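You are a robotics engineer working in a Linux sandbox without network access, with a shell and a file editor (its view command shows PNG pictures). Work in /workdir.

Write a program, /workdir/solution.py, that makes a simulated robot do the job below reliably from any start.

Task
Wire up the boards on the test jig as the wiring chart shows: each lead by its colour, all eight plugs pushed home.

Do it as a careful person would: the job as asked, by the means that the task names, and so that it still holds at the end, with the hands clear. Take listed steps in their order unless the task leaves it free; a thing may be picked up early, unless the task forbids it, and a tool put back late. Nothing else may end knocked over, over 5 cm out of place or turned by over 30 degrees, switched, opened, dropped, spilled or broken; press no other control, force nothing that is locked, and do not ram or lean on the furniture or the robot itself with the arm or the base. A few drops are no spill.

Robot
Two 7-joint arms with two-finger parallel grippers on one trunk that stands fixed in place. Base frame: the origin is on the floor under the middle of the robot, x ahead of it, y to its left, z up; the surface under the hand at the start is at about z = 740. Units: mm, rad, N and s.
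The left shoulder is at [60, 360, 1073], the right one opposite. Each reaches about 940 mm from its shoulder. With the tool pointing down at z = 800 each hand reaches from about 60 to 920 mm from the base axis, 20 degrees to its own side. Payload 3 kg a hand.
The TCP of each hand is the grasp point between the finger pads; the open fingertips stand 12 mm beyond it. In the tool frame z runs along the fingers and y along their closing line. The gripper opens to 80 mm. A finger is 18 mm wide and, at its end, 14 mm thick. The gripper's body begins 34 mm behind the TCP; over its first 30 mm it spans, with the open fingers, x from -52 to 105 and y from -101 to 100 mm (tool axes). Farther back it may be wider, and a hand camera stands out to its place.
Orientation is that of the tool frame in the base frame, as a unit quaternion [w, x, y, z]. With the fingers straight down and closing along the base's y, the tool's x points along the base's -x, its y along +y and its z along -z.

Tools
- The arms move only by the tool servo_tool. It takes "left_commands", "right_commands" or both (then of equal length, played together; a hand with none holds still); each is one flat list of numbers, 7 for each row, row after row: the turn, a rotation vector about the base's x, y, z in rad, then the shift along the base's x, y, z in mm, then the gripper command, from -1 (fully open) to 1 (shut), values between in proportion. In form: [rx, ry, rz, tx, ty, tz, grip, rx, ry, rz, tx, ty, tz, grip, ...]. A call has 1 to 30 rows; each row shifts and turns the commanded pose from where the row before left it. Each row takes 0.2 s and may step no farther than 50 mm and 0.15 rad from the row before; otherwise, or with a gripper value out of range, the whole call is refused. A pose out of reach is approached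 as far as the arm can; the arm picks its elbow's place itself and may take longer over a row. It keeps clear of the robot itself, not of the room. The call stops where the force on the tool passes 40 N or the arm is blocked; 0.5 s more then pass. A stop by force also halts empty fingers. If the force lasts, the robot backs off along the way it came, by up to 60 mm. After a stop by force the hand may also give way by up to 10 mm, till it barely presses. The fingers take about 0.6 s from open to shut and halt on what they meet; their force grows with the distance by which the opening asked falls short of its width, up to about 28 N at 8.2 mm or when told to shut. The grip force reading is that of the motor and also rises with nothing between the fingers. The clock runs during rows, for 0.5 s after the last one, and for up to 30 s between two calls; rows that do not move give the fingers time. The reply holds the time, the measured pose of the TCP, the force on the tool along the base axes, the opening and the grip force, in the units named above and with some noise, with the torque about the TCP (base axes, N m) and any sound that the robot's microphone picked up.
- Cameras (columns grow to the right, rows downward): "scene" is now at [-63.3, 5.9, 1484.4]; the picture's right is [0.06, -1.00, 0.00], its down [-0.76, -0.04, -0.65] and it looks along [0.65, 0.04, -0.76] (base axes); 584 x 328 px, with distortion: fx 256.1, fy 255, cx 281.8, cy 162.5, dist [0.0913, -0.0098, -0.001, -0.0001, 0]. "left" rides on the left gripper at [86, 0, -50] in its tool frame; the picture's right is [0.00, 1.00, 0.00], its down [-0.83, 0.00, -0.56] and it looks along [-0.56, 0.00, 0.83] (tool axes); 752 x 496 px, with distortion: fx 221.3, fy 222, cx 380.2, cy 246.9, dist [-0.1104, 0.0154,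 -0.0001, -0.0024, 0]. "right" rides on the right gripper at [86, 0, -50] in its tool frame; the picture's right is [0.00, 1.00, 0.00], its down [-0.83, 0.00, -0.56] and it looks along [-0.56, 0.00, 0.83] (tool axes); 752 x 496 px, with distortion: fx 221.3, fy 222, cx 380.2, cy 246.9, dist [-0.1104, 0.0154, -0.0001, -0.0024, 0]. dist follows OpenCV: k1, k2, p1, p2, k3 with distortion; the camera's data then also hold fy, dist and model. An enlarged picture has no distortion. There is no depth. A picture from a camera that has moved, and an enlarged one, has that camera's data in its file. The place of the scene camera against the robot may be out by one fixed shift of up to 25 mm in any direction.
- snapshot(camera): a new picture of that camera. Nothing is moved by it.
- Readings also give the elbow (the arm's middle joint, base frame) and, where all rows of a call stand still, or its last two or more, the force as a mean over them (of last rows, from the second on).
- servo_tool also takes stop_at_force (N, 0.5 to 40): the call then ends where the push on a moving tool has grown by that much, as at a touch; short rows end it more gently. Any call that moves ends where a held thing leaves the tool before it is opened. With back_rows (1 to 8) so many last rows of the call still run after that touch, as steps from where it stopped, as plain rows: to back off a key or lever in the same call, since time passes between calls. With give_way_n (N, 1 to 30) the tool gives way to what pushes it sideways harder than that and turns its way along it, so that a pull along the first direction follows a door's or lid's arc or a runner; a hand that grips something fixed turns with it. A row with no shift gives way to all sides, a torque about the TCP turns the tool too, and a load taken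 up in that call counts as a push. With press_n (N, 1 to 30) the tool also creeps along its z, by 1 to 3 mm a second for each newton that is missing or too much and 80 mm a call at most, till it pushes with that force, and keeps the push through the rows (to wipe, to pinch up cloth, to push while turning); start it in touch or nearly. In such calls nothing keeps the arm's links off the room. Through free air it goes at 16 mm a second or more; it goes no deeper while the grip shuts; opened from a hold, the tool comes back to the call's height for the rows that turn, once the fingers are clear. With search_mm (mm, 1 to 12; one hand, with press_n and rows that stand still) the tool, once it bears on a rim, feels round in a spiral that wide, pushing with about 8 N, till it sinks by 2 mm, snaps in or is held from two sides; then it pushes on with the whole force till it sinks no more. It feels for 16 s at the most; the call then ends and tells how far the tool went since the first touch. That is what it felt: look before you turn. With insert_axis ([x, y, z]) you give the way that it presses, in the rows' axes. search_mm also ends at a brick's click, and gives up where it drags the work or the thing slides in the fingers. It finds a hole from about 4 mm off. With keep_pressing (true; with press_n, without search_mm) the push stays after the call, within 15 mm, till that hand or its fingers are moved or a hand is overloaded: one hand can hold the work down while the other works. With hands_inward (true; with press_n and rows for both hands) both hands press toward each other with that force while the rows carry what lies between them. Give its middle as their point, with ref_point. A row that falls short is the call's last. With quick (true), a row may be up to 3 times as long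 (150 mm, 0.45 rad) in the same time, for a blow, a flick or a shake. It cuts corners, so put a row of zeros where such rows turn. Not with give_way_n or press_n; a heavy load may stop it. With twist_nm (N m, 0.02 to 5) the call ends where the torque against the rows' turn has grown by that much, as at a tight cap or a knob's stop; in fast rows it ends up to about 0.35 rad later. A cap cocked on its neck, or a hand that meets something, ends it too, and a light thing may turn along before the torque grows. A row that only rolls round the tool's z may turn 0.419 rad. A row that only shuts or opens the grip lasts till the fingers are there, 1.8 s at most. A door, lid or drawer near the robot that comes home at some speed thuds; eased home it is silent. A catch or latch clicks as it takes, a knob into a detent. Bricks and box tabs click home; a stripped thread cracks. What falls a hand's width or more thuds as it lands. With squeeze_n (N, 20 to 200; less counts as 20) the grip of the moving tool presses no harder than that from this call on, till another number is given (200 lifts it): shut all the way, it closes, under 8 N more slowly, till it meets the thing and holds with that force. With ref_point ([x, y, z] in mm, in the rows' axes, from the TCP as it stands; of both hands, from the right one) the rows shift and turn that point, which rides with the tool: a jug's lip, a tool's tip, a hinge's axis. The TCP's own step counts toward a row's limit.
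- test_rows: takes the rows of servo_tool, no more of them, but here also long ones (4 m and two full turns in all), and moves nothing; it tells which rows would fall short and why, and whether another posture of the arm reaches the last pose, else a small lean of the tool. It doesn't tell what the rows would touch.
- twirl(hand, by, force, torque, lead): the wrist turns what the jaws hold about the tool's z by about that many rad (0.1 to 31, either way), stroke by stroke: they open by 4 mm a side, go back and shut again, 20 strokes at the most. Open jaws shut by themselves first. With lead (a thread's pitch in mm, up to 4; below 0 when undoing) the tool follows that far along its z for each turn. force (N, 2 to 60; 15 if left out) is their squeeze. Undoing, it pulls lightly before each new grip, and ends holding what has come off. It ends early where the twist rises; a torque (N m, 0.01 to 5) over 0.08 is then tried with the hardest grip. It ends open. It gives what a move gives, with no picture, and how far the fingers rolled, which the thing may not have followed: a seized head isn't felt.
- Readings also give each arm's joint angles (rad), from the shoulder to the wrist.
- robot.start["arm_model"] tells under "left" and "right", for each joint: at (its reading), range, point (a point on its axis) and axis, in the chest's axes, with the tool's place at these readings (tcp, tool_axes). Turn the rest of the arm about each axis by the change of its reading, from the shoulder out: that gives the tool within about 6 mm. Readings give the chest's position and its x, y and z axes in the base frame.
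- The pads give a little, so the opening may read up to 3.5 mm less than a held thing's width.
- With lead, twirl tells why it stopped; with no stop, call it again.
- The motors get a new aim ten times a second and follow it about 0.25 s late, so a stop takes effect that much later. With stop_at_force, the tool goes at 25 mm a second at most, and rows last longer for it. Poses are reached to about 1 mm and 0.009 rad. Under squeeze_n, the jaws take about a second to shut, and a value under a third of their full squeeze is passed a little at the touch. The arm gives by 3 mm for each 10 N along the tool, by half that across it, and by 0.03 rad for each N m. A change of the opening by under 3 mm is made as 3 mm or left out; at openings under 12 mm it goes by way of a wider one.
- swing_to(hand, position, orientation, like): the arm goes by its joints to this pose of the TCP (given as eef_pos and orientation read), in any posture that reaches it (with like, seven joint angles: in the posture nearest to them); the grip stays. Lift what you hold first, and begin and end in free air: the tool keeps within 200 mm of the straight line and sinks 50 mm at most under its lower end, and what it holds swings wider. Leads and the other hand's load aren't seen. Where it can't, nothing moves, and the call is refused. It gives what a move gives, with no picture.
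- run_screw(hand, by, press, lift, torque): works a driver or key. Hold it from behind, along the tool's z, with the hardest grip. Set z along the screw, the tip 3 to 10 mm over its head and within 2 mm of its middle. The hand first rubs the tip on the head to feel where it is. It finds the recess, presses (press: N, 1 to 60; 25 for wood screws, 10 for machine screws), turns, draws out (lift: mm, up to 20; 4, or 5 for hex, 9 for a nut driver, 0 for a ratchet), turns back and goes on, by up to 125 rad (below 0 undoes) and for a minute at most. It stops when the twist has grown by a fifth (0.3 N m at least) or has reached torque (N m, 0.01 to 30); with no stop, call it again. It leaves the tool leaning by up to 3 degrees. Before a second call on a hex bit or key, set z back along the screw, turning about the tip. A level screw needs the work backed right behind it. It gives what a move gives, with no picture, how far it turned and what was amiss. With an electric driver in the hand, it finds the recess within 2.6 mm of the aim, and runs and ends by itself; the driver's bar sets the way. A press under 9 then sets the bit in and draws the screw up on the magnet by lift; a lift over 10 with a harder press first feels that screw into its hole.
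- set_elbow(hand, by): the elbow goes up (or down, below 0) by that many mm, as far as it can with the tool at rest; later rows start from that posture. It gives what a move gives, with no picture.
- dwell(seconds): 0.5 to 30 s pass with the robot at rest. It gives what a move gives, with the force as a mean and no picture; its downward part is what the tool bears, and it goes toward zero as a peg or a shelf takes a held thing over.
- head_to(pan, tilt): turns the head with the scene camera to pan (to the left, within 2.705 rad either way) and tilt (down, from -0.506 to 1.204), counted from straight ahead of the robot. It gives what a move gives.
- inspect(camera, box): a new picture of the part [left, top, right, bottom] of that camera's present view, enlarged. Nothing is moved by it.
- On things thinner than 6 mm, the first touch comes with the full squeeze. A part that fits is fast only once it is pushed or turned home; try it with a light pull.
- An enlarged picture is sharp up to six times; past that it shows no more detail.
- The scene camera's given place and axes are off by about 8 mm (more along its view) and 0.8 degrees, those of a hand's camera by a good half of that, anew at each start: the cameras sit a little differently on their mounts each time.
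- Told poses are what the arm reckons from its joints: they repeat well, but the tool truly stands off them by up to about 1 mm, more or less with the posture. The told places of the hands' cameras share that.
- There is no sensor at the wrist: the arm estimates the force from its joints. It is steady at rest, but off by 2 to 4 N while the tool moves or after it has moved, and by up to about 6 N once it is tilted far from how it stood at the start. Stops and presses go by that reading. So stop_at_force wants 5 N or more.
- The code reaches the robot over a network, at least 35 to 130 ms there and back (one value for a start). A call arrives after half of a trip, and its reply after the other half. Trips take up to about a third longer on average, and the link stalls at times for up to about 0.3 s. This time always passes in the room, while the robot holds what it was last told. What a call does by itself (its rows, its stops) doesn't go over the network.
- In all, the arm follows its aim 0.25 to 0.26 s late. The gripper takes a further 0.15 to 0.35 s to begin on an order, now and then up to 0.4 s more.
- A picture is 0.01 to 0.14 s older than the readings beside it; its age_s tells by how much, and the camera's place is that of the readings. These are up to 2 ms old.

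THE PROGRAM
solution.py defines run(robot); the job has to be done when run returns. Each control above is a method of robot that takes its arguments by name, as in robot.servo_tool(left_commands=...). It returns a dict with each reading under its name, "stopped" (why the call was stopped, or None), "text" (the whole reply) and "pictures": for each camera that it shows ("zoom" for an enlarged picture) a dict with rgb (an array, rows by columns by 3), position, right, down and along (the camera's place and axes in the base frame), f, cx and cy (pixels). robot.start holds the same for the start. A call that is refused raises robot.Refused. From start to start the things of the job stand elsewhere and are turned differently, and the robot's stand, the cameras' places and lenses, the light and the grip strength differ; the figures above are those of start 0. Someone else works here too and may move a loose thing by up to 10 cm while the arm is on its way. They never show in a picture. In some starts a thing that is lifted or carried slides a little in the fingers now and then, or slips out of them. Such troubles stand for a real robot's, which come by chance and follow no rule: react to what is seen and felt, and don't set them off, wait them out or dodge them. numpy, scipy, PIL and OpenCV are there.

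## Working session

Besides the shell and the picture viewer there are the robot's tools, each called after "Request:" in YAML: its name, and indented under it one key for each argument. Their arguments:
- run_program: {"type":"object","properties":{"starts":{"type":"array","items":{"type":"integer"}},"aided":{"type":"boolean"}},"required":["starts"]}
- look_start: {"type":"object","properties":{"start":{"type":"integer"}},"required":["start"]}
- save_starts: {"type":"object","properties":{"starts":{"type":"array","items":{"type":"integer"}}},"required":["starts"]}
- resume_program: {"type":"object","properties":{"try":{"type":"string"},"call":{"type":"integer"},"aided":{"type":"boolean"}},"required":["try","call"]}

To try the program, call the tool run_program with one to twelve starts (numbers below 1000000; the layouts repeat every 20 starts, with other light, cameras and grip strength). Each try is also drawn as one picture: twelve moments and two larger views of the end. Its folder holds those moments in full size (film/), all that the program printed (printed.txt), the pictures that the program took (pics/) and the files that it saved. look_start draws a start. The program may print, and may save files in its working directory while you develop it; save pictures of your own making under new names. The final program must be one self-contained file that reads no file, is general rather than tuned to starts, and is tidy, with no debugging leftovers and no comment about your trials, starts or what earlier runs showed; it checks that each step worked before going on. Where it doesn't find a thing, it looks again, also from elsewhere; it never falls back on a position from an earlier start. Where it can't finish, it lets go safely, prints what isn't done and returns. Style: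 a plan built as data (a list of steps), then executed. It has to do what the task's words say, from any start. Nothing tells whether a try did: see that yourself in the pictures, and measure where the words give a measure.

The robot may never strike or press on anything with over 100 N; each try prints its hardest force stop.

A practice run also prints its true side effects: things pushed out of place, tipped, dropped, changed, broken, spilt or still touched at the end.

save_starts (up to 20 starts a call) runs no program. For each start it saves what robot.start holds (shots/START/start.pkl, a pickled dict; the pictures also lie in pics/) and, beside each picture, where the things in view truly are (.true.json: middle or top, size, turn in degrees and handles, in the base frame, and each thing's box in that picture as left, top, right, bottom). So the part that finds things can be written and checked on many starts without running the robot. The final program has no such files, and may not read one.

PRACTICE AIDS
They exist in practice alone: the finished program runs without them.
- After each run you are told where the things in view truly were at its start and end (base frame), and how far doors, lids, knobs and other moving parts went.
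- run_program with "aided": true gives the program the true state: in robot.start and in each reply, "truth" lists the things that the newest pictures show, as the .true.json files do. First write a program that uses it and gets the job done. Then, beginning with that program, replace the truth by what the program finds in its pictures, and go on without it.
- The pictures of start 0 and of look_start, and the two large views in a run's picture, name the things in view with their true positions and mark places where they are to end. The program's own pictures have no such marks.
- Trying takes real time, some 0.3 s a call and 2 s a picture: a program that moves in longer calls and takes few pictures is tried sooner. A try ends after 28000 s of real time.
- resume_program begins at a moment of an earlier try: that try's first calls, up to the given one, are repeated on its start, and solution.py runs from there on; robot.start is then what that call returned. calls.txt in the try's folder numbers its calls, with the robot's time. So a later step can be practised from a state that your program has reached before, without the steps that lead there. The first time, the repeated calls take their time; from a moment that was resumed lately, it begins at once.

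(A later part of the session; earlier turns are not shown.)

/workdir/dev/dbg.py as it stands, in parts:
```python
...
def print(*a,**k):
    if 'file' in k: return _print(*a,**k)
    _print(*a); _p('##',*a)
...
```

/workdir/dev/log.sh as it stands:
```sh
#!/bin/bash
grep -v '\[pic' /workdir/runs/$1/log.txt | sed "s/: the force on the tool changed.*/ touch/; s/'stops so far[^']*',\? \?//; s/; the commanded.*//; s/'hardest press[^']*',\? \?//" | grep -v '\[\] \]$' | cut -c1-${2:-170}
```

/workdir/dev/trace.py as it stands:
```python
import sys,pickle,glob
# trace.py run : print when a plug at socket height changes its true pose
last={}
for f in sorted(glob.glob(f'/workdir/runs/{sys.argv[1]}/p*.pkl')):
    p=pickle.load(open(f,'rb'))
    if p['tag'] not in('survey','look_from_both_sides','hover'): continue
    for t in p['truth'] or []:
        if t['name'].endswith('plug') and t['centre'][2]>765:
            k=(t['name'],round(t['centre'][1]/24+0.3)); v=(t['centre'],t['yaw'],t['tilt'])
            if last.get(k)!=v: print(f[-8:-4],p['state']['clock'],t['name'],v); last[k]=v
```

Request:
run_program:
  starts: [1,2,3,7,12,13,18,5]
  aided: true

```text
start 1: the program ran to its end; ended at 493 s after 342 calls; force stops 0; side effects: none; picture: runs/013_start1/film.png
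truly, at the start (base frame, mm): yellow lead middle [464.0, 262.0, 743.0]; yellow plug middle [568.0, 244.0, 747.0], turned -120.0 degrees; yellow plug middle [532.0, 181.0, 747.0], turned -120.0 degrees; orange lead middle [475.0, 4.0, 744.0]; orange plug middle [545.0, 83.0, 747.0], turned -61.0 degrees; orange plug middle [579.0, 20.0, 747.0], turned -61.0 degrees; blue lead middle [511.0, -67.0, 743.0]; blue plug middle [611.0, -34.0, 747.0], turned -89.0 degrees; blue plug middle [608.0, -106.0, 747.0], turned -91.0 degrees; green lead middle [530.0, -174.0, 743.0]; green plug middle [632.0, -204.0, 747.0], turned -126.0 degrees; green plug middle [590.0, -262.0, 747.0], turned -126.0 degrees
truly, at the end (base frame, mm): yellow lead middle [588.0, 214.0, 757.0]; yellow plug middle [684.0, 274.0, 772.0], turned -90.0 degrees; yellow plug middle [683.0, 154.0, 772.0], turned -90.0 degrees; orange lead middle [587.0, 75.0, 757.0]; orange plug middle [685.0, 104.0, 772.0], turned -90.0 degrees; orange plug middle [685.0, 46.0, 772.0], turned -90.0 degrees; blue lead middle [586.0, -133.0, 756.0]; blue plug middle [683.0, -98.0, 772.0], turned -91.0 degrees; blue plug middle [685.0, -171.0, 772.0], turned -90.0 degrees; green lead middle [601.0, -156.0, 762.0]; green plug middle [687.0, -50.0, 772.0], turned -90.0 degrees; green plug middle [687.0, -261.0, 772.0], turned -90.0 degrees; cloth middle [599.0, -576.0, 760.0], its own corners [[507.0, -542.0, 753.0], [544.0, -590.0, 741.0], [655.0, -671.0, 743.0], [600.0, -502.0, 741.0]], 23% lying open
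All eight plugs are home.
~G J H A C D miss miss E G K miss ?K ?J POP ?K ?J ?H ?G ?E ?D ?C ?A | t 492.5 pics 107 elbow 410.1

start 2: the program ran to its end; ended at 500 s after 349 calls; force stops 0; side effects: none; picture: runs/013_start2/film.png
truly, at the start (base frame, mm): yellow lead middle [480.0, 251.0, 743.0]; yellow plug middle [580.0, 286.0, 747.0], turned -91.0 degrees; yellow plug middle [579.0, 214.0, 747.0], turned -90.0 degrees; orange lead middle [577.0, 56.0, 743.0]; orange plug middle [660.0, 121.0, 747.0], turned -72.0 degrees; orange plug middle [682.0, 52.0, 747.0], turned -72.0 degrees; blue lead middle [541.0, -35.0, 743.0]; blue plug middle [643.0, -7.0, 747.0], turned -95.0 degrees; blue plug middle [636.0, -79.0, 747.0], turned -95.0 degrees; green lead middle [542.0, -160.0, 743.0]; green plug middle [644.0, -127.0, 747.0], turned -91.0 degrees; green plug middle [642.0, -199.0, 747.0], turned -91.0 degrees; cloth middle [649.0, -526.0, 760.0], its own corners [[557.0, -492.0, 753.0], [594.0, -540.0, 741.0], [705.0, -621.0, 743.0], [650.0, -452.0, 741.0]], 23% lying open
truly, at the end (base frame, mm): yellow lead middle [639.0, 264.0, 757.0]; yellow plug middle [735.0, 324.0, 772.0], turned -90.0 degrees; yellow plug middle [735.0, 204.0, 772.0], turned -90.0 degrees; orange lead middle [637.0, 125.0, 757.0]; orange plug middle [735.0, 154.0, 772.0], turned -90.0 degrees; orange plug middle [735.0, 96.0, 772.0], turned -90.0 degrees; blue lead middle [637.0, -85.0, 757.0]; blue plug middle [734.0, -48.0, 772.0], turned -90.0 degrees; blue plug middle [734.0, -121.0, 772.0], turned -90.0 degrees; green lead middle [651.0, -105.0, 762.0]; green plug middle [737.0, 0.0, 772.0], turned -90.0 degrees; green plug middle [737.0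, -211.0, 772.0], turned -90.0 degrees; cloth middle [649.0, -526.0, 760.0], its own corners [[557.0, -492.0, 753.0], [594.0, -540.0, 741.0], [705.0, -621.0, 743.0], [650.0, -452.0, 741.0]], 23% lying open
All eight plugs are home.
~G J H A C D miss E miss G K ?K ?J ?H ?G ?E POP ?A ?C ?D ?E ?G ?H ?J ?K | t 500.0 pics 111 elbow 415.0

start 3: the program ran to its end; ended at 516 s after 377 calls; force stops 0; side effects: none; picture: runs/013_start3/film.png
truly, at the start (base frame, mm): yellow lead middle [548.0, 162.0, 743.0]; yellow plug middle [635.0, 222.0, 747.0], turned -75.0 degrees; yellow plug middle [653.0, 152.0, 747.0], turned -75.0 degrees; orange lead middle [601.0, 37.0, 743.0]; orange plug middle [680.0, 106.0, 747.0], turned -69.0 degrees; orange plug middle [706.0, 39.0, 747.0], turned -69.0 degrees; blue lead middle [594.0, -104.0, 743.0]; blue plug middle [674.0, -36.0, 747.0], turned -70.0 degrees; blue plug middle [699.0, -103.0, 747.0], turned -70.0 degrees; green lead middle [530.0, -231.0, 743.0]; green plug middle [634.0, -204.0, 747.0], turned -95.0 degrees; green plug middle [627.0, -276.0, 747.0], turned -95.0 degrees
truly, at the end (base frame, mm): yellow lead middle [639.0, 213.0, 757.0]; yellow plug middle [735.0, 274.0, 772.0], turned -90.0 degrees; yellow plug middle [735.0, 154.0, 772.0], turned -90.0 degrees; orange lead middle [637.0, 74.0, 757.0]; orange plug middle [735.0, 104.0, 772.0], turned -90.0 degrees; orange plug middle [735.0, 46.0, 772.0], turned -90.0 degrees; blue lead middle [637.0, -135.0, 756.0]; blue plug middle [735.0, -98.0, 772.0], turned -90.0 degrees; blue plug middle [735.0, -171.0, 772.0], turned -90.0 degrees; green lead middle [651.0, -155.0, 762.0]; green plug middle [737.0, -50.0, 772.0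], turned -89.0 degrees; green plug middle [737.0, -261.0, 772.0], turned -91.0 degrees; cloth middle [649.0, -576.0, 760.0], its own corners [[557.0, -542.0, 753.0], [594.0, -590.0, 741.0], [705.0, -671.0, 743.0], [650.0, -502.0, 741.0]], 23% lying open
Taking stock again: the left hand was stopped: stopped in row 8 (left hand): the arm was blocked; the commanded pose is now the measured one
All eight plugs are home.
~G J H E miss D C A LEANT LEANT G K ?K POP miss miss ?K POP miss ?K ?J ?H ?G ?E ?D ?C ?A | t 516.0 pics 116 elbow 413.0

start 7: the program ran to its end; ended at 471 s after 334 calls; force stops 0; side effects: none; picture: runs/013_start7/film.png
truly, at the start (base frame, mm): yellow lead middle [591.0, 201.0, 744.0]; yellow plug middle [664.0, 276.0, 747.0], turned -64.0 degrees; yellow plug middle [696.0, 211.0, 747.0], turned -64.0 degrees; orange lead middle [569.0, 149.0, 744.0]; orange plug middle [674.0, 156.0, 747.0], turned -106.0 degrees; orange plug middle [653.0, 87.0, 747.0], turned -106.0 degrees; blue lead middle [556.0, 10.0, 743.0]; blue plug middle [656.0, -21.0, 747.0], turned -127.0 degrees; blue plug middle [613.0, -78.0, 747.0], turned -127.0 degrees; green lead middle [489.0, -189.0, 743.0]; green plug middle [596.0, -180.0, 747.0], turned -105.0 degrees; green plug middle [577.0, -249.0, 747.0], turned -105.0 degrees; wiring chart middle [948.0, 4.0, 873.0], turned -90.0 degrees
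truly, at the end (base frame, mm): yellow lead middle [641.0, 196.0, 760.0]; yellow plug middle [733.0, 273.0, 772.0], turned -89.0 degrees; yellow plug middle [735.0, 153.0, 772.0], turned -90.0 degrees; orange lead middle [642.0, 98.0, 758.0]; orange plug middle [735.0, 103.0, 772.0], turned -90.0 degrees; orange plug middle [735.0, 46.0, 772.0], turned -90.0 degrees; blue lead middle [637.0, -135.0, 757.0]; blue plug middle [734.0, -98.0, 772.0], turned -90.0 degrees; blue plug middle [734.0, -171.0, 772.0], turned -90.0 degrees; green lead middle [651.0, -156.0, 762.0]; green plug middle [737.0, -51.0, 772.0], turned -90.0 degrees; green plug middle [736.0, -261.0, 772.0], turned -90.0 degrees; cloth middle [649.0, -576.0, 760.0], its own corners [[557.0, -542.0, 753.0], [593.0, -591.0, 741.0], [705.0, -672.0, 743.0], [649.0, -502.0, 741.0]], 23% lying open
All eight plugs are home.
~G J H E D C A miss LEANT G K ?K ?J ?H ?G POP ?K ?J ?H ?G ?E ?D ?C ?A | t 471.1 pics 107 elbow 413.0

start 12: the program ran to its end; ended at 629 s after 428 calls; force stops 0; side effects: none; picture: runs/013_start12/film.png
truly, at the start (base frame, mm): yellow lead middle [621.0, 193.0, 743.0]; yellow plug middle [680.0, 279.0, 747.0], turned -54.0 degrees; yellow plug middle [722.0, 222.0, 747.0], turned -54.0 degrees; orange lead middle [595.0, 157.0, 744.0]; orange plug middle [700.0, 174.0, 747.0], turned -101.0 degrees; orange plug middle [683.0, 103.0, 747.0], turned -97.0 degrees; blue lead middle [639.0, -71.0, 743.0]; blue plug middle [724.0, -9.0, 747.0], turned -74.0 degrees; blue plug middle [744.0, -78.0, 747.0], turned -74.0 degrees; green lead middle [601.0, -171.0, 743.0]; green plug middle [707.0, -184.0, 747.0], turned -117.0 degrees; green plug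 middle [675.0, -249.0, 747.0], turned -117.0 degrees
truly, at the end (base frame, mm): yellow lead middle [689.0, 264.0, 757.0]; yellow plug middle [785.0, 324.0, 772.0], turned -90.0 degrees; yellow plug middle [785.0, 204.0, 772.0], turned -90.0 degrees; orange lead middle [686.0, 124.0, 757.0]; orange plug middle [783.0, 154.0, 772.0], turned -90.0 degrees; orange plug middle [785.0, 96.0, 772.0], turned -90.0 degrees; blue lead middle [687.0, -84.0, 757.0]; blue plug middle [784.0, -48.0, 772.0], turned -90.0 degrees; blue plug middle [784.0, -121.0, 772.0], turned -90.0 degrees; green lead middle [641.0, -221.0, 752.0]; green plug middle [624.0, -128.0, 748.0], turned -64.0 degrees; green plug middle [787.0, -211.0, 772.0], turned -90.0 degrees; cloth middle [699.0, -526.0, 760.0], its own corners [[607.0, -492.0, 753.0], [644.0, -540.0, 741.0], [755.0, -621.0, 743.0], [700.0, -452.0, 741.0]], 23% lying open
Taking stock again: the green plug sits askew in the fingers
Taking stock again: the green plug sits askew in the fingers
Not done: green in G
J H ~G E D C miss miss A miss K ~G ~G K ~G ~G K ~G ~G ?K ?J ?H ?E ?D ?C ?A | t 628.5 pics 131 elbow 408.0

start 13: the program ran to its end; ended at 563 s after 423 calls; force stops 0; side effects: none; picture: runs/013_start13/film.png
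truly, at the start (base frame, mm): yellow lead middle [519.0, 208.0, 743.0]; yellow plug middle [624.0, 220.0, 747.0], turned -103.0 degrees; yellow plug middle [607.0, 150.0, 747.0], turned -103.0 degrees; orange lead middle [613.0, 51.0, 743.0]; orange plug middle [691.0, 121.0, 747.0], turned -68.0 degrees; orange plug middle [719.0, 54.0, 747.0], turned -68.0 degrees; blue lead middle [577.0, 15.0, 745.0]; blue plug middle [674.0, -20.0, 747.0], turned -132.0 degrees; blue plug middle [629.0, -78.0, 747.0], turned -129.0 degrees; green lead middle [645.0, -263.0, 743.0]; green plug middle [709.0, -177.0, 747.0], turned -56.0 degrees; green plug middle [749.0, -237.0, 747.0], turned -56.0 degrees
truly, at the end (base frame, mm): yellow lead middle [689.0, 213.0, 757.0]; yellow plug middle [785.0, 273.0, 772.0], turned -90.0 degrees; yellow plug middle [785.0, 153.0, 772.0], turned -90.0 degrees; orange lead middle [687.0, 74.0, 757.0]; orange plug middle [785.0, 103.0, 772.0], turned -90.0 degrees; orange plug middle [785.0, 45.0, 772.0], turned -90.0 degrees; blue lead middle [687.0, -135.0, 757.0]; blue plug middle [784.0, -98.0, 772.0], turned -90.0 degrees; blue plug middle [785.0, -172.0, 772.0], turned -90.0 degrees; green lead middle [703.0, -156.0, 757.0]; green plug middle [787.0, -51.0, 772.0], turned -90.0 degrees; green plug middle [787.0, -261.0, 772.0], turned -90.0 degrees; cloth middle [699.0, -576.0, 760.0], its own corners [[607.0, -542.0, 753.0], [643.0, -591.0, 741.0], [755.0, -672.0, 743.0], [699.0, -502.0, 741.0]], 23% lying open
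All eight plugs are home.
G K J miss H miss E D C miss A ?A POP ?A ?C ?D ?E ?G ?H ?J POP ?K POP ?K ?J POP ?K ?J ?H ?G ?E ?D ?C ?A | t 562.5 pics 135 elbow 396.2

start 18: the program ran to its end; ended at 646 s after 473 calls; force stops 0; side effects: none; picture: runs/013_start18/film.png
truly, at the start (base frame, mm): yellow lead middle [546.0, 281.0, 743.0]; yellow plug middle [641.0, 326.0, 747.0], turned -84.0 degrees; yellow plug middle [649.0, 255.0, 747.0], turned -84.0 degrees; orange lead middle [552.0, 61.0, 743.0]; orange plug middle [649.0, 101.0, 747.0], turned -88.0 degrees; orange plug middle [653.0, 29.0, 747.0], turned -88.0 degrees; blue lead middle [546.0, -32.0, 743.0]; blue plug middle [650.0, -17.0, 747.0], turned -102.0 degrees; blue plug middle [636.0, -87.0, 747.0], turned -102.0 degrees; green lead middle [500.0, -194.0, 743.0]; green plug middle [605.0, -174.0, 747.0], turned -99.0 degrees; green plug middle [594.0, -245.0, 747.0], turned -99.0 degrees; cloth middle [599.0, -576.0, 760.0], its own corners [[507.0, -542.0, 753.0], [544.0, -590.0, 741.0], [655.0, -671.0, 743.0], [600.0, -502.0, 741.0]], 23% lying open; wiring chart middle [891.0, 57.0, 873.0], turned -90.0 degrees
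truly, at the end (base frame, mm): yellow lead middle [589.0, 213.0, 757.0]; yellow plug middle [685.0, 274.0, 772.0], turned -90.0 degrees; yellow plug middle [685.0, 154.0, 772.0], turned -90.0 degrees; orange lead middle [586.0, 74.0, 757.0]; orange plug middle [683.0, 104.0, 772.0], turned -90.0 degrees; orange plug middle [685.0, 46.0, 772.0], turned -90.0 degrees; blue lead middle [587.0, -135.0, 756.0]; blue plug middle [683.0, -98.0, 772.0], turned -90.0 degrees; blue plug middle [685.0, -171.0, 772.0], turned -90.0 degrees; green lead middle [602.0, -155.0, 762.0]; green plug middle [687.0, -50.0, 772.0], turned -90.0 degrees; green plug middle [687.0, -261.0, 772.0], turned -90.0 degrees; cloth middle [599.0, -576.0, 760.0], its own corners [[507.0, -542.0, 753.0], [544.0, -590.0, 741.0], [655.0, -671.0, 743.0], [600.0, -502.0, 741.0]], 23% lying open
Taking stock again: the left hand was stopped: stopped in row 12 (left hand): the arm was blocked; the commanded pose is now the measured one
All eight plugs are home.
~G J H E D C A miss G K ?K POP ?K ?J ?H ?G ?E POP ?A ?C ?D POP ?A ?C POP ?A ?C POP ?A ?C ?D ?E LEANT ?A ?C ?D ?E ?G ?H ?J ?K | t 645.7 pics 155 elbow 409.1

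start 5: the program ran to its end; ended at 454 s after 318 calls; force stops 0; side effects: none; picture: runs/013_start5/film.png
truly, at the start (base frame, mm): yellow lead middle [367.0, 228.0, 743.0]; yellow plug middle [467.0, 263.0, 747.0], turned -90.0 degrees; yellow plug middle [465.0, 191.0, 747.0], turned -91.0 degrees; orange lead middle [448.0, 201.0, 743.0]; orange plug middle [553.0, 195.0, 747.0], turned -113.0 degrees; orange plug middle [525.0, 129.0, 747.0], turned -113.0 degrees; blue lead middle [423.0, 42.0, 743.0]; blue plug middle [528.0, 41.0, 747.0], turned -111.0 degrees; blue plug middle [503.0, -26.0, 747.0], turned -111.0 degrees; green lead middle [408.0, -163.0, 743.0]; green plug middle [514.0, -146.0, 747.0], turned -101.0 degrees; green plug middle [500.0, -217.0, 747.0], turned -101.0 degrees; cloth middle [549.0, -526.0, 760.0], its own corners [[457.0, -492.0, 753.0], [494.0, -541.0, 741.0], [605.0, -621.0, 743.0], [550.0, -452.0, 741.0]], 23% lying open; wiring chart middle [853.0, 65.0, 873.0], turned -88.0 degrees
truly, at the end (base frame, mm): yellow lead middle [538.0, 263.0, 757.0]; yellow plug middle [633.0, 324.0, 772.0], turned -90.0 degrees; yellow plug middle [635.0, 204.0, 772.0], turned -90.0 degrees; orange lead middle [537.0, 125.0, 756.0]; orange plug middle [635.0, 154.0, 772.0], turned -90.0 degrees; orange plug middle [635.0, 96.0, 772.0], turned -90.0 degrees; blue lead middle [537.0, -85.0, 756.0]; blue plug middle [634.0, -48.0, 772.0], turned -90.0 degrees; blue plug middle [635.0, -121.0, 772.0], turned -90.0 degrees; green lead middle [552.0, -106.0, 762.0]; green plug middle [637.0, 0.0, 772.0], turned -90.0 degrees; green plug middle [637.0, -211.0, 772.0], turned -90.0 degrees; cloth middle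 [549.0, -526.0, 760.0], its own corners [[457.0, -492.0, 753.0], [494.0, -541.0, 741.0], [605.0, -621.0, 743.0], [550.0, -452.0, 741.0]], 23% lying open
All eight plugs are home.
~G J H E D miss C miss miss A G K ?K ?J ?H ?G ?E ?D ?C ?A | t 454.4 pics 98 elbow 416.1
```

```bash
nproc
```

```text
2
```

```bash
cd /workdir/dev; for s in 1 18; do echo == $s; ./log.sh 013_start$s 150 | grep "STEP plug\|push\|snap\|pop\|False_" | sed 's/stopped in row/r/; s/(.* hand)//' | cut -c1-135 | head -44; python3 trace.py 013_start$s; done
```

```text
== 1
STEP plug_in J right blue [ 609.1 -106.6  747.4] y-3 p-1 None call 53
  [call 71 right [682.7, -171.2, 779.8] F [4.7, 0.5, -2.5] open 20.2 ['heard: snap', 'r 6  touch
    push True blue [7.  0.2 0.1]
STEP plug_in H right blue [617.  -37.  747.7] y36 p-0 None call 77
  [call 95 right [681.9, -98.2, 779.5] F [3.6, -0.1, -4.1] open 20.2 ['heard: snap', 'r 6  touch
    push True blue [7.4 0.1 0.1]
STEP plug_in A left yellow [568.9 243.3 747.3] y-33 p3 None call 103
  [call 122 left [686.7, 274.0, 777.9] F [3.2, -0.5, -2.6] open 13.4 ['heard: snap', 'r 6  touch
    push True yellow [11.7 -0.3 -1. ]
STEP plug_in C left yellow [539.  173.1 746.9] y-66 p1 None call 129
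  [call 147 left [683.3, 153.9, 779.0] F [7.2, -0.5, -2.2] open 13.4 ['heard: snap', 'r 6  touch
    push True yellow [7.9 0.3 0.3]
STEP plug_in D left orange [545.7  81.7 747.3] y30 p1 None call 153
    push False orange [ 0.3 -0.3  0.5]
    push False orange [0.1 0.2 0.1]
  [call 188 left [683.7, 103.7, 778.3] F [-0.6, -0.2, -0.1] open 13.4 ['heard: snap', 'r 5  touch
    push True orange [10.   0.1 -1. ]
STEP plug_in E left orange [606.5   7.1 747.2] y-31 p-0 None call 194
  [call 213 left [684.8, 45.7, 780.1] F [-3.6, -0.3, 1.5] open 13.4 ['heard: snap', 'r 6  touch
    push True orange [10.9 -0.4 -0.2]
STEP plug_in G right green [ 488.7 -201.9  747.5] y15 p2 None call 220
  [call 239 right [684.1, -50.3, 779.3] F [-7.4, -1.7, 2.5] open 13.4 ['heard: snap', 'r 6  touch
    push True green [14.5  0.2 -0.2]
STEP plug_in K right green [ 555.5 -244.3  747.3] y-72 p-1 None call 245
    push False green [ 1.2 -0.1 -0.6]
  [call 272 right [683.5, -261.1, 779.2] F [-7.4, -1.3, 4.5] open 13.4 ['heard: snap', 'r 6  touch
    push True green [13.7  0.3  0.1]
    socket J (array([-1.7, -0.1,  0. ]), np.False_)
  [call 293 right [659.3, -171.8, 780.1] F [0.3, 0.1, 0.0] open 20.2 ['heard: pop'] ]
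  [call 301 right [683.8, -171.1, 779.4] F [-6.9, -1.7, 1.0] open 20.2 ['heard: snap', 'r 6  touch
    push True blue [8.8 0.  0.4]
p026 111.5 blue plug ([682.0, -171.0, 772.0], -90.0, 90)
p033 147.2 blue plug ([683.0, -98.0, 772.0], -91.0, 90)
p040 190.3 yellow plug ([684.0, 274.0, 772.0], -90.0, 91)
p047 228.5 yellow plug ([683.0, 154.0, 772.0], -90.0, 89)
p058 283.2 orange plug ([685.0, 104.0, 772.0], -90.0, 91)
p065 320.6 orange plug ([685.0, 46.0, 772.0], -90.0, 91)
p072 366.7 green plug ([687.0, -50.0, 772.0], -90.0, 90)
p081 414.9 blue plug ([683.0, -98.0, 772.0], -90.0, 90)
p081 414.9 green plug ([687.0, -261.0, 772.0], -90.0, 91)
p090 450.4 blue plug ([683.0, -98.0, 772.0], -91.0, 90)
p090 450.4 blue plug ([685.0, -171.0, 772.0], -90.0, 90)
== 18
STEP plug_in J right blue [636.1 -88.1 746.8] y-11 p-1 None call 52
  [call 71 right [683.4, -171.0, 778.4] F [-6.6, 0.2, 1.8] open 20.5 ['heard: snap', 'r 6  touch
    push True blue [ 8.7  0.2 -0. ]
STEP plug_in H right blue [654.2 -23.8 746.6] y27 p-2 None call 77
  [call 95 right [683.1, -98.3, 781.2] F [6.2, 2.1, -3.2] open 20.2 ['heard: snap', 'r 6  touch
    push True blue [ 8.  -0.3  0.1]
STEP plug_in E left orange [652.9  28.4 747. ] y3 p-1 None call 103
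  [call 121 left [682.2, 46.1, 778.1] F [5.8, -2.0, -2.4] open 13.3 ['heard: snap', 'r 6  touch
    push True orange [8.  0.1 0.3]
STEP plug_in D left orange [650.7 100.4 746.3] y-0 p-0 None call 128
  [call 146 left [681.9, 104.3, 778.4] F [6.7, -2.4, -2.5] open 13.3 ['heard: snap', 'r 6  touch
    push True orange [7.8 0.4 0.8]
STEP plug_in C left yellow [649.6 254.3 746.2] y7 p-1 None call 152
  [call 170 left [682.2, 154.6, 777.9] F [6.1, -1.4, -3.4] open 13.3 ['heard: snap', 'r 7  touch
    push True yellow [8.3 0.3 0.4]
STEP plug_in A left yellow [645.1 322.1 746. ] y36 p-2 None call 176
    push False yellow [-0.   0.1  0.7]
  [call 203 left [682.3, 274.2, 777.8] F [-3.0, 1.2, 1.1] open 13.3 ['heard: snap', 'r 6  touch
    push True yellow [9.5 0.  0.2]
STEP plug_in G right green [ 489.8 -191.6  746.5] y23 p2 None call 210
  [call 229 right [683.5, -50.0, 778.8] F [-6.5, -0.1, 0.4] open 13.3 ['heard: snap', 'r 5  touch
    push True green [13.8  0.2  0.1]
STEP plug_in K right green [ 563.1 -236.   747.1] y-67 p-1 None call 235
  [call 253 right [680.1, -261.1, 779.0] F [5.0, 1.8, -3.0] open 13.1 ['heard: snap', 'r 7  touch
    push True green [11.2  0.6  0.2]
    socket K (array([-1.7,  0.1, -0.5]), np.False_)
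  [call 270 right [655.3, -261.1, 778.7] F [2.1, 0.9, -0.6] open 13.1 ['heard: pop'] ]
  [call 278 right [684.1, -261.0, 779.2] F [-5.7, -1.2, 3.0] open 13.1 ['heard: snap', 'r 6  touch
    push True green [13.5  0.4  0.4]
    socket E (array([-1.6,  0. ,  0.4]), np.False_)
  [call 313 left [658.8, 45.0, 778.9] F [-0.1, 0.6, 0.3] open 13.3 ['heard: pop'] ]
  [call 321 left [683.8, 46.0, 778.6] F [0.3, -1.2, -0.4] open 13.3 ['heard: snap', 'r 5  touch
    push True orange [ 9.6 -0.  -0.2]
    socket D (array([-1.7,  0.2,  0.5]), np.False_)
  [call 346 left [658.0, 103.0, 778.3] F [-0.4, -0.2, 0.6] open 13.3 ['heard: pop'] ]
  [call 353 left [681.8, 104.4, 777.5] F [7.4, -0.1, -0.1] open 13.3 ['heard: snap', 'r 6  touch
    push True orange [ 7.8 -0.1  0. ]
    socket C (array([-1.7,  0.5, -0.1]), np.False_)
  [call 374 left [657.0, 153.2, 778.2] F [0.8, 0.1, -0.8] open 13.3 ['heard: pop'] ]
  [call 381 left [680.6, 154.3, 778.4] F [4.8, -1.0, -0.4] open 13.3 ['heard: snap', 'r 6  touch
    push True yellow [7.1 0.2 0. ]
    socket C (array([-1.9, -0.1, -0.2]), np.False_)
  [call 402 left [657.3, 152.8, 777.6] F [1.0, 0.9, -0.1] open 13.3 ['heard: pop'] ]
  [call 410 left [683.1, 154.1, 777.7] F [-4.0, -1.1, 0.3] open 13.3 ['heard: snap', 'r 6  touch
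p026 111.1 blue plug ([685.0, -171.0, 772.0], -90.0, 91)
p033 146.7 blue plug ([683.0, -98.0, 772.0], -90.0, 90)
p033 146.7 blue plug ([685.0, -171.0, 772.0], -90.0, 90)
p040 185.8 orange plug ([683.0, 46.0, 772.0], -90.0, 89)
p047 219.4 orange plug ([683.0, 104.0, 772.0], -90.0, 89)
p047 219.4 orange plug ([683.0, 46.0, 772.0], -90.0, 90)
p054 257.5 yellow plug ([683.0, 154.0, 772.0], -90.0, 90)
p063 303.4 yellow plug ([685.0, 274.0, 772.0], -90.0, 90)
p070 350.1 green plug ([687.0, -50.0, 772.0], -90.0, 90)
p077 388.5 green plug ([685.0, -261.0, 772.0], -90.0, 91)
p084 422.1 green plug ([687.0, -261.0, 772.0], -90.0, 91)
p099 474.1 orange plug ([685.0, 46.0, 772.0], -90.0, 90)
p110 510.3 orange plug ([683.0, 104.0, 772.0], -90.0, 90)
p128 579.1 yellow plug ([685.0, 154.0, 772.0], -90.0, 90)
```

```bash
cd /workdir; grep -n -A9 "^def push" solution.py; sed -n 69,75p runs/013_start1/calls.txt | cut -c1-400; ls runs/013_start1 | grep -v pkl
```

```text
958:def push(hand):
959-    """Feel the held plug into the hole before it and press it home; True if it was heard to snap."""
960-    forward = hand.jig.axes[:, 0]
961-    heard = hand.shift((standing_out(hand) + 4) * forward, pace=3.0, stop_at_force=TOUCH_FORCE)
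962-    if "snap" not in heard and standing_out(hand) < hand.held.pin - 2.2:
963-        heard = hand.shift((standing_out(hand) + 11) * forward, pace=3.0, stop_at_force=SEATING_FORCE)
964-    if "snap" in heard:
965-        hand.shift((max(standing_out(hand), 0.0) + 1.5) * forward, pace=1.5)
966-    return "snap" in heard
967-
69 102.7 s servo_tool
70 103.7 s servo_tool
71 105.5 s servo_tool
72 106.7 s servo_tool
73 108.3 s servo_tool
74 109.3 s servo_tool
75 111.5 s servo_tool
calls.txt
film
film.png
log.txt
pics
printed.txt
solution.py
```

```bash
cd /workdir; cat > solution.py <<'E'
import numpy as np
def run(robot):
    def mv(dx,n=1,rest=0,g=1.0,**k):
        r=robot.servo_tool(right_commands=[0,0,0,dx/n,0,0,g]*n+[0,0,0,0,0,0,g]*rest,**k)
        ex=[l[:230] for l in r['text'].split('\n') if l and not l.startswith(('left','right','chest','head','clock','truth','hardest','stops so'))]
        print(dx,r['right_eef_pos'],r['right_force'],ex); return r
    def tr():
        r=robot.snapshot(camera='right'); print([ (t['middle']) for t in r['truth'] if t['name']=='blue plug'])
    print(robot.start['right_eef_pos'])
    mv(16.5,6,stop_at_force=14); tr()
    mv(0,2); 
    for i in range(8):
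        mv(1); 
    tr()
    mv(0,3,g=0.3); tr()
E
grep -n "name\b" dev/trace.py | head -3
```

```text
8:        if t['name'].endswith('plug') and t['centre'][2]>765:
9:            k=(t['name'],round(t['centre'][1]/24+0.3)); v=(t['centre'],t['yaw'],t['tilt'])
10:            if last.get(k)!=v: print(f[-8:-4],p['state']['clock'],t['name'],v); last[k]=v
```

Request:
resume_program:
  try: "013_start1"
  call: 70
  aided: true

```text
start 1: the program crashed; ended at 106 s after 2 calls; force stops 0; side effects: jig blue lead j is still touched; picture: runs/014_start1/film.png
truly, at the start (base frame, mm): yellow lead middle [464.0, 262.0, 743.0]; yellow plug middle [568.0, 244.0, 747.0], turned -120.0 degrees; yellow plug middle [532.0, 181.0, 747.0], turned -120.0 degrees; orange lead middle [475.0, 4.0, 744.0]; orange plug middle [545.0, 83.0, 747.0], turned -61.0 degrees; orange plug middle [579.0, 20.0, 747.0], turned -61.0 degrees; blue lead middle [511.0, -67.0, 743.0]; blue plug middle [611.0, -34.0, 747.0], turned -89.0 degrees; blue plug middle [608.0, -106.0, 747.0], turned -91.0 degrees; green lead middle [530.0, -174.0, 743.0]; green plug middle [632.0, -204.0, 747.0], turned -126.0 degrees; green plug middle [590.0, -262.0, 747.0], turned -126.0 degrees
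truly, at the end (base frame, mm): yellow lead middle [464.0, 262.0, 743.0]; yellow plug middle [568.0, 244.0, 747.0], turned -120.0 degrees; yellow plug middle [532.0, 181.0, 747.0], turned -120.0 degrees; orange lead middle [476.0, 3.0, 743.0]; orange plug middle [545.0, 83.0, 747.0], turned -61.0 degrees; orange plug middle [579.0, 20.0, 747.0], turned -61.0 degrees; blue lead middle [563.0, -139.0, 751.0]; blue plug middle [616.0, -37.0, 747.0], turned -55.0 degrees; blue plug middle [682.0, -171.0, 772.0], turned -90.0 degrees; green lead middle [425.0, -265.0, 743.0]; green plug middle [490.0, -201.0, 747.0], turned -76.0 degrees; green plug middle [545.0, -256.0, 747.0], turned -74.0 degrees; wiring chart middle [910.0, 30.0, 873.0], turned -90.0 degrees; cloth middle [599.0, -576.0, 760.0], its own corners [[507.0, -542.0, 753.0], [544.0, -590.0, 741.0], [655.0, -671.0, 743.0], [600.0, -502.0, 741.0]], 23% lying open
[672.6, -171.5, 779.9]
16.5 [682.5, -171.5, 779.9] [5.0, 0.2, -2.3] ['heard: snap', "stopped in row 6 (right hand): the force on the tool changed by as much as was asked; the commanded pose now lies on the row's line, as far along as the tool got"]
Traceback (most recent call last):
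  File "solution.py", line 10, in run
    mv(16.5,6,stop_at_force=14); tr()
                                 ~~^^
  File "solution.py", line 8, in tr
    r=robot.snapshot(camera='right'); print([ (t['middle']) for t in r['truth'] if t['name']=='blue plug'])
                                               ~^^^^^^^^^^
KeyError: 'middle'
```

```bash
cd /workdir; sed -i "s/t\['middle'\]/t['centre']/; s/l\[:230\]/l[:30]/" solution.py
```

```text
(no output)
```

Request:
resume_program:
  try: "013_start1"
  call: 70
  aided: true

```text
start 1: the program ran to its end; ended at 116 s after 14 calls; force stops 0; side effects: none; picture: runs/015_start1/film.png
truly, at the start (base frame, mm): yellow lead middle [464.0, 262.0, 743.0]; yellow plug middle [568.0, 244.0, 747.0], turned -120.0 degrees; yellow plug middle [532.0, 181.0, 747.0], turned -120.0 degrees; orange lead middle [475.0, 4.0, 744.0]; orange plug middle [545.0, 83.0, 747.0], turned -61.0 degrees; orange plug middle [579.0, 20.0, 747.0], turned -61.0 degrees; blue lead middle [511.0, -67.0, 743.0]; blue plug middle [611.0, -34.0, 747.0], turned -89.0 degrees; blue plug middle [608.0, -106.0, 747.0], turned -91.0 degrees; green lead middle [530.0, -174.0, 743.0]; green plug middle [632.0, -204.0, 747.0], turned -126.0 degrees; green plug middle [590.0, -262.0, 747.0], turned -126.0 degrees
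truly, at the end (base frame, mm): yellow lead middle [464.0, 262.0, 743.0]; yellow plug middle [568.0, 244.0, 747.0], turned -120.0 degrees; yellow plug middle [532.0, 181.0, 747.0], turned -120.0 degrees; orange lead middle [476.0, 3.0, 743.0]; orange plug middle [545.0, 83.0, 747.0], turned -61.0 degrees; orange plug middle [579.0, 20.0, 747.0], turned -61.0 degrees; blue lead middle [564.0, -139.0, 751.0]; blue plug middle [616.0, -37.0, 747.0], turned -55.0 degrees; blue plug middle [685.0, -171.0, 772.0], turned -90.0 degrees; green lead middle [425.0, -265.0, 743.0]; green plug middle [490.0, -201.0, 747.0], turned -76.0 degrees; green plug middle [545.0, -256.0, 747.0], turned -74.0 degrees; wiring chart middle [910.0, 30.0, 873.0], turned -90.0 degrees; cloth middle [599.0, -576.0, 760.0], its own corners [[507.0, -542.0, 753.0], [544.0, -590.0, 741.0], [655.0, -671.0, 743.0], [600.0, -502.0, 741.0]], 23% lying open
[672.6, -171.5, 779.9]
16.5 [682.5, -171.5, 779.9] [5.0, 0.2, -2.3] ['heard: snap', 'stopped in row 6 (right hand):']
[[616.0, -37.0, 747.0], [682.0, -171.0, 772.0]]
0 [682.5, -171.5, 779.9] [4.5, 0.0, -1.9] []
1 [682.5, -171.5, 779.9] [2.0, 0.5, -1.0] []
1 [682.5, -171.5, 780.0] [-1.0, -0.4, -0.1] []
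1 [682.5, -171.4, 780.0] [-4.6, -1.3, 1.0] []
1 [682.5, -171.4, 780.0] [-7.9, -1.9, 2.1] []
1 [683.4, -171.3, 780.1] [-10.2, -1.2, 3.6] []
1 [684.2, -171.4, 780.0] [-11.0, -1.1, 2.6] []
1 [684.7, -171.3, 780.0] [-11.1, -1.0, 1.7] []
1 [684.7, -171.3, 780.0] [-15.7, -2.1, 3.1] []
[[616.0, -37.0, 747.0], [685.0, -171.0, 772.0]]
0 [684.7, -171.3, 780.0] [-2.2, -0.3, -1.2] []
[[616.0, -37.0, 747.0], [685.0, -171.0, 772.0]]
```

```bash
cd /workdir/dev; sed -n '/STEP plug_in D/,/STEP plug_in E/p' ../runs/013_start1/log.txt | cut -c1-130 | grep -v "fit" | head -40; cd ..; cat > solution.py <<'E'
import numpy as np
def run(robot):
    H='left'
    def mv(dx,n=1,rest=0,g=1.0,**k):
        r=robot.servo_tool(**{H+'_commands':[0,0,0,dx/n,0,0,g]*n+[0,0,0,0,0,0,g]*rest},**k)
        ex=[l[:20] for l in r['text'].split('\n') if l and not l.startswith(('left','right','chest','head','clock','truth','hardest','stops so'))]
        print(dx,r[H+'_eef_pos'],r[H+'_force'],ex); return r
    print(robot.start[H+'_eef_pos'])
    for i in range(20):
        r=mv(1.2)
        if r[H+'_force'][0]<-28: break
E
```

```text
STEP plug_in D left orange [545.7  81.7 747.3] y30 p1 None call 153
  [pic 49 left look_from_both_sides call 155 t 234.7]
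  [pic 50 left look_from_both_sides call 157 t 236.5]
  [pic 51 left hover call 159 t 238.7]
    hover orange [545.7  81.6 746.7] y29 p0 [0. 0. 0. 0. 0. 0. 0. 0. 0. 0. 0. 0.] False
    took (-2.0, 7.0) [544.   80.5 753.7] 13.4
  [pic 52 left sight_held call 166 t 253.8]
    held [ 2.2 -1.3 -5.9] pitch 0.7
    hole off [ 0.  -0.2  0.2]
  [pic 53 left sight_held call 168 t 255.3]
    held [ 2.1 -1.3 -5.6] pitch 0.4
    lined up [-3.5 -0.4 -0.1]
  [call 171 left [673.4, 103.6, 778.7] F [0.9, -2.5, 1.0] open 13.4 ['stopped in row 4 (left hand): the force on the tool changed 
    push False orange [ 0.3 -0.3  0.5]
  [pic 54 left sight_held call 174 t 261.9]
    held [ 1.6 -1.2 -5.7] pitch 0.3
    hole off [ 0.  -0.2  0. ]
  [pic 55 left sight_held call 176 t 263.5]
    held [ 1.6 -1.3 -5.5] pitch 0.0
    lined up [-2.6  0.1 -0.3]
  [call 179 left [673.7, 103.9, 777.6] F [0.7, -0.5, 1.3] open 13.4 ['stopped in row 3 (left hand): the force on the tool changed 
    push False orange [0.1 0.2 0.1]
  [pic 56 left sight_held call 182 t 269.7]
    held [ 1.8 -1.3 -5.6] pitch 1.5
    hole off [ 0.  -0.2  0.3]
  [pic 57 left sight_held call 184 t 271.2]
    held [ 1.8 -1.1 -5.7] pitch 2.0
    lined up [-3.   0.   0.1]
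  [call 187 left [681.0, 103.7, 778.8] F [5.8, -1.8, -2.3] open 13.4 ['stopped in row 6 (left hand): the force on the tool changed
  [call 188 left [683.7, 103.7, 778.3] F [-0.6, -0.2, -0.1] open 13.4 ['heard: snap', 'stopped in row 5 (left hand): the force on 
    push True orange [10.   0.1 -1. ]
  [pic 58 left survey call 193 t 283.2]
  [pic 59 left survey call 194 t 283.2]
  survey ACDHJ {'E': ([-94.0, 2.0], -31), 'G': ([-211.0, -207.0], 15), 'K': ([-156.0, -263.0], 17)}
  plan plEl plGr plKr maAl maCl maDl maEl maGr maHr maJr maKr
STEP plug_in E left orange [606.5   7.1 747.2] y-31 p-0 None call 194
```

Request:
resume_program:
  try: "013_start1"
  call: 170
  aided: true

```text
start 1: the program ran to its end; ended at 273 s after 20 calls; force stops 0; side effects: jig orange lead d is still touched; picture: runs/016_start1/film.png
truly, at the start (base frame, mm): yellow lead middle [464.0, 262.0, 743.0]; yellow plug middle [568.0, 244.0, 747.0], turned -120.0 degrees; yellow plug middle [532.0, 181.0, 747.0], turned -120.0 degrees; orange lead middle [475.0, 4.0, 744.0]; orange plug middle [545.0, 83.0, 747.0], turned -61.0 degrees; orange plug middle [579.0, 20.0, 747.0], turned -61.0 degrees; blue lead middle [511.0, -67.0, 743.0]; blue plug middle [611.0, -34.0, 747.0], turned -89.0 degrees; blue plug middle [608.0, -106.0, 747.0], turned -91.0 degrees; green lead middle [530.0, -174.0, 743.0]; green plug middle [632.0, -204.0, 747.0], turned -126.0 degrees; green plug middle [590.0, -262.0, 747.0], turned -126.0 degrees
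truly, at the end (base frame, mm): yellow lead middle [588.0, 214.0, 757.0]; yellow plug middle [684.0, 274.0, 772.0], turned -90.0 degrees; yellow plug middle [683.0, 154.0, 772.0], turned -90.0 degrees; orange lead middle [560.0, 99.0, 750.0]; orange plug middle [685.0, 104.0, 772.0], turned -90.0 degrees; orange plug middle [604.0, 10.0, 747.0], turned -122.0 degrees; blue lead middle [585.0, -134.0, 757.0]; blue plug middle [683.0, -98.0, 772.0], turned -91.0 degrees; blue plug middle [682.0, -171.0, 772.0], turned -90.0 degrees; green lead middle [425.0, -265.0, 743.0]; green plug middle [490.0, -201.0, 747.0], turned -76.0 degrees; green plug middle [545.0, -256.0, 747.0], turned -74.0 degrees; wiring chart middle [910.0, 30.0, 873.0], turned -90.0 degrees; cloth middle [599.0, -576.0, 760.0], its own corners [[507.0, -542.0, 753.0], [544.0, -590.0, 741.0], [655.0, -671.0, 743.0], [600.0, -502.0, 741.0]], 23% lying open
[669.5, 103.6, 778.3]
1.2 [670.3, 103.8, 777.9] [1.2, -1.9, 0.7] []
1.2 [671.9, 103.9, 778.3] [2.0, -2.5, 0.7] []
1.2 [673.3, 103.1, 778.0] [1.4, -1.4, 0.3] []
1.2 [673.5, 104.0, 778.3] [-1.3, 0.1, 2.6] []
1.2 [674.7, 103.7, 778.6] [-4.0, 1.3, 3.5] []
1.2 [675.8, 103.8, 778.5] [-4.0, 0.7, 2.8] []
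1.2 [676.2, 103.8, 778.5] [-6.1, 1.2, 4.6] []
1.2 [677.5, 103.9, 778.6] [-7.1, 0.9, 4.4] []
1.2 [678.1, 103.9, 778.7] [-9.7, 0.5, 5.2] []
1.2 [678.3, 103.9, 778.7] [-10.6, 0.7, 5.8] []
1.2 [678.4, 103.9, 778.6] [-13.1, 0.8, 6.3] []
1.2 [682.2, 104.0, 778.7] [-7.9, -0.8, 4.5] ['heard: snap']
1.2 [683.0, 103.8, 778.6] [-9.2, 0.5, 5.4] []
1.2 [683.1, 103.8, 778.6] [-12.0, 1.1, 5.8] []
1.2 [683.1, 103.8, 778.6] [-14.8, 1.4, 6.9] []
1.2 [683.1, 103.8, 778.6] [-17.5, 1.6, 7.9] []
1.2 [683.2, 103.7, 778.5] [-20.8, 3.8, 9.4] []
1.2 [683.3, 103.7, 778.4] [-25.2, 3.6, 9.1] []
1.2 [683.5, 103.8, 778.2] [-27.6, 3.9, 10.0] []
1.2 [685.8, 103.8, 777.6] [-24.6, 3.3, 8.5] []
```

```bash
cd /workdir; cat > solution.py <<'E'
import numpy as np
def run(robot):
    H='left'
    def mv(d,n=1,rest=0,g=1.0,show=True,**k):
        r=robot.servo_tool(**{H+'_commands':[0,0,0,*(np.array(d)/n).tolist(),g]*n+[0,0,0,0,0,0,g]*rest},**k)
        ex=[l[:260] for l in r['text'].split('\n') if l and not l.startswith(('left','right','chest','head','clock','truth','hardest','stops so'))]
        if show: print(r['clock'],d,r[H+'_eef_pos'],r[H+'_force'],ex)
        return r
    p0=np.array(robot.start[H+'_eef_pos']); p=p0
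    for off in ([0,0,0],[0,1.5,0],[0,0,-1.5],[0,-1.5,1.5]):
        r=mv(p0+off+[2,0,0]-p,2,1,show=False)
        r=mv([0,0,0],2,press_n=20,search_mm=3,insert_axis=[1,0,0])
        r=mv([0,0,0],2)
        r=mv([-20,0,0],6,1,show=False); p=np.array(r[H+'_eef_pos'])
E
```

```text
(no output)
```

Request:
resume_program:
  try: "013_start1"
  call: 170

```text
start 1: the program ran to its end; ended at 300 s after 16 calls; force stops 0; side effects: jig orange lead d is still touched; picture: runs/017_start1/film.png
truly, at the start (base frame, mm): yellow lead middle [464.0, 262.0, 743.0]; yellow plug middle [568.0, 244.0, 747.0], turned -120.0 degrees; yellow plug middle [532.0, 181.0, 747.0], turned -120.0 degrees; orange lead middle [475.0, 4.0, 744.0]; orange plug middle [545.0, 83.0, 747.0], turned -61.0 degrees; orange plug middle [579.0, 20.0, 747.0], turned -61.0 degrees; blue lead middle [511.0, -67.0, 743.0]; blue plug middle [611.0, -34.0, 747.0], turned -89.0 degrees; blue plug middle [608.0, -106.0, 747.0], turned -91.0 degrees; green lead middle [530.0, -174.0, 743.0]; green plug middle [632.0, -204.0, 747.0], turned -126.0 degrees; green plug middle [590.0, -262.0, 747.0], turned -126.0 degrees
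truly, at the end (base frame, mm): yellow lead middle [588.0, 214.0, 757.0]; yellow plug middle [684.0, 274.0, 772.0], turned -90.0 degrees; yellow plug middle [683.0, 154.0, 772.0], turned -90.0 degrees; orange lead middle [546.0, 97.0, 753.0]; orange plug middle [661.0, 104.0, 773.0], turned -92.0 degrees; orange plug middle [605.0, 9.0, 747.0], turned -124.0 degrees; blue lead middle [585.0, -134.0, 757.0]; blue plug middle [683.0, -98.0, 772.0], turned -91.0 degrees; blue plug middle [682.0, -171.0, 772.0], turned -90.0 degrees; green lead middle [425.0, -265.0, 743.0]; green plug middle [490.0, -201.0, 747.0], turned -76.0 degrees; green plug middle [545.0, -256.0, 747.0], turned -74.0 degrees; wiring chart middle [910.0, 30.0, 873.0], turned -90.0 degrees; cloth middle [599.0, -576.0, 760.0], its own corners [[507.0, -542.0, 753.0], [544.0, -590.0, 741.0], [655.0, -671.0, 743.0], [600.0, -502.0, 741.0]], 23% lying open
267.9 [0, 0, 0] [683.1, 104.3, 779.4] [-0.6, -1.2, 0.2] ['the left tool went since the first touch: [7.5, 0.5, 0.7]', 'heard: snap', 'stopped in row 2 (left hand): it sank and bears again, or is held from two sides; the commanded pose is now the measured one']
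268.9 [0, 0, 0] [683.1, 104.3, 779.4] [0.0, -1.3, 0.4] []
276.0 [0, 0, 0] [683.1, 104.3, 779.7] [-0.9, -1.1, 1.1] ['the left tool went since the first touch: [7.4, -0.2, 0.2]', 'heard: snap', 'stopped in row 2 (left hand): it sank and bears again, or is held from two sides; the commanded pose is now the measured one']
277.0 [0, 0, 0] [683.1, 104.3, 779.6] [-0.7, -1.1, 1.1] []
284.6 [0, 0, 0] [683.3, 104.3, 779.6] [-0.3, -1.2, 1.0] ['the left tool went since the first touch: [9.2, 0.8, 2.9]', 'heard: snap', 'stopped in row 2 (left hand): it sank and bears again, or is held from two sides; the commanded pose is now the measured one']
285.6 [0, 0, 0] [683.3, 104.3, 779.6] [0.4, -1.5, 0.4] []
297.1 [0, 0, 0] [680.1, 104.7, 780.0] [1.9, -3.0, 1.7] ['the left tool went since the first touch: [3.8, 0.9, 0.3]', 'stopped in row 2 (left hand): it sank and bears again, or is held from two sides; the commanded pose is now the measured one']
298.1 [0, 0, 0] [680.1, 104.7, 780.0] [1.6, -2.8, 2.1] []
```

```bash
cd /workdir/dev; for s in 3 7 18; do echo == $s; grep -n -B4 "leant" ../runs/013_start$s/log.txt | grep -v "fit\|held" | cut -c1-330; done
```

```text
== 3
176-  [pic 63 left survey call 212 t 297.2]
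177-  [pic 64 left survey call 213 t 297.2]
178-  survey ACDEHJ {'G': ([-191.0, -227.0], 20), 'K': ([-133.0, -283.0], 20)}
179-  plan plGr plKr maAl maCl maDl maEl maGr maHr maJr maKr
180:  [call 214 left [481.3, 357.5, 1048.8] F [-0.2, 1.2, -0.3] open 79.9 ['the left forearm leant on something, up to 14 N', 'stopped in row 8 (left hand): the arm was blocked; the commanded pose is now the measured one'] ]
--
182-  [pic 65 left survey call 216 t 306.1]
183-  [pic 66 left survey call 217 t 306.1]
184-  survey ACDEHJ {'G': ([-191.0, -227.0], 21), 'K': ([-133.0, -282.0], 21)}
185-  plan plGr plKr maAl maCl maDl maEl maGr maHr maJr maKr
186:  [call 218 left [481.7, 359.5, 1050.3] F [-0.9, 0.1, -0.3] open 79.9 ['the left forearm leant on something, up to 8 N'] ]
== 7
175-  [pic 63 left survey call 211 t 305.3]
176-  [pic 64 left survey call 212 t 305.3]
177-  survey ACDEHJ {'G': ([-218.0, -199.0], 2), 'K': ([-178.0, -256.0], 3)}
178-  plan plGr plKr maAl maCl maDl maEl maGr maHr maJr maKr
179:  [call 213 left [480.2, 361.1, 1049.7] F [2.0, -1.4, -0.8] open 80.0 ['the left forearm leant on something, up to 10 N'] ]
== 18
393-  [pic 136 left look_from_both_sides call 430 t 595.3]
394-  [pic 137 left look_from_both_sides call 432 t 597.0]
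396-    socket E (array([ 0.4, -0.1, -0.3]), np.True_)
397:  [call 434 left [483.7, 351.9, 1044.0] F [1.0, -1.6, 0.3] open 80.0 ['the left forearm leant on something, up to 57 N', 'stopped in row 12 (left hand): the arm was blocked; the commanded pose is now the measured one'] ]
```

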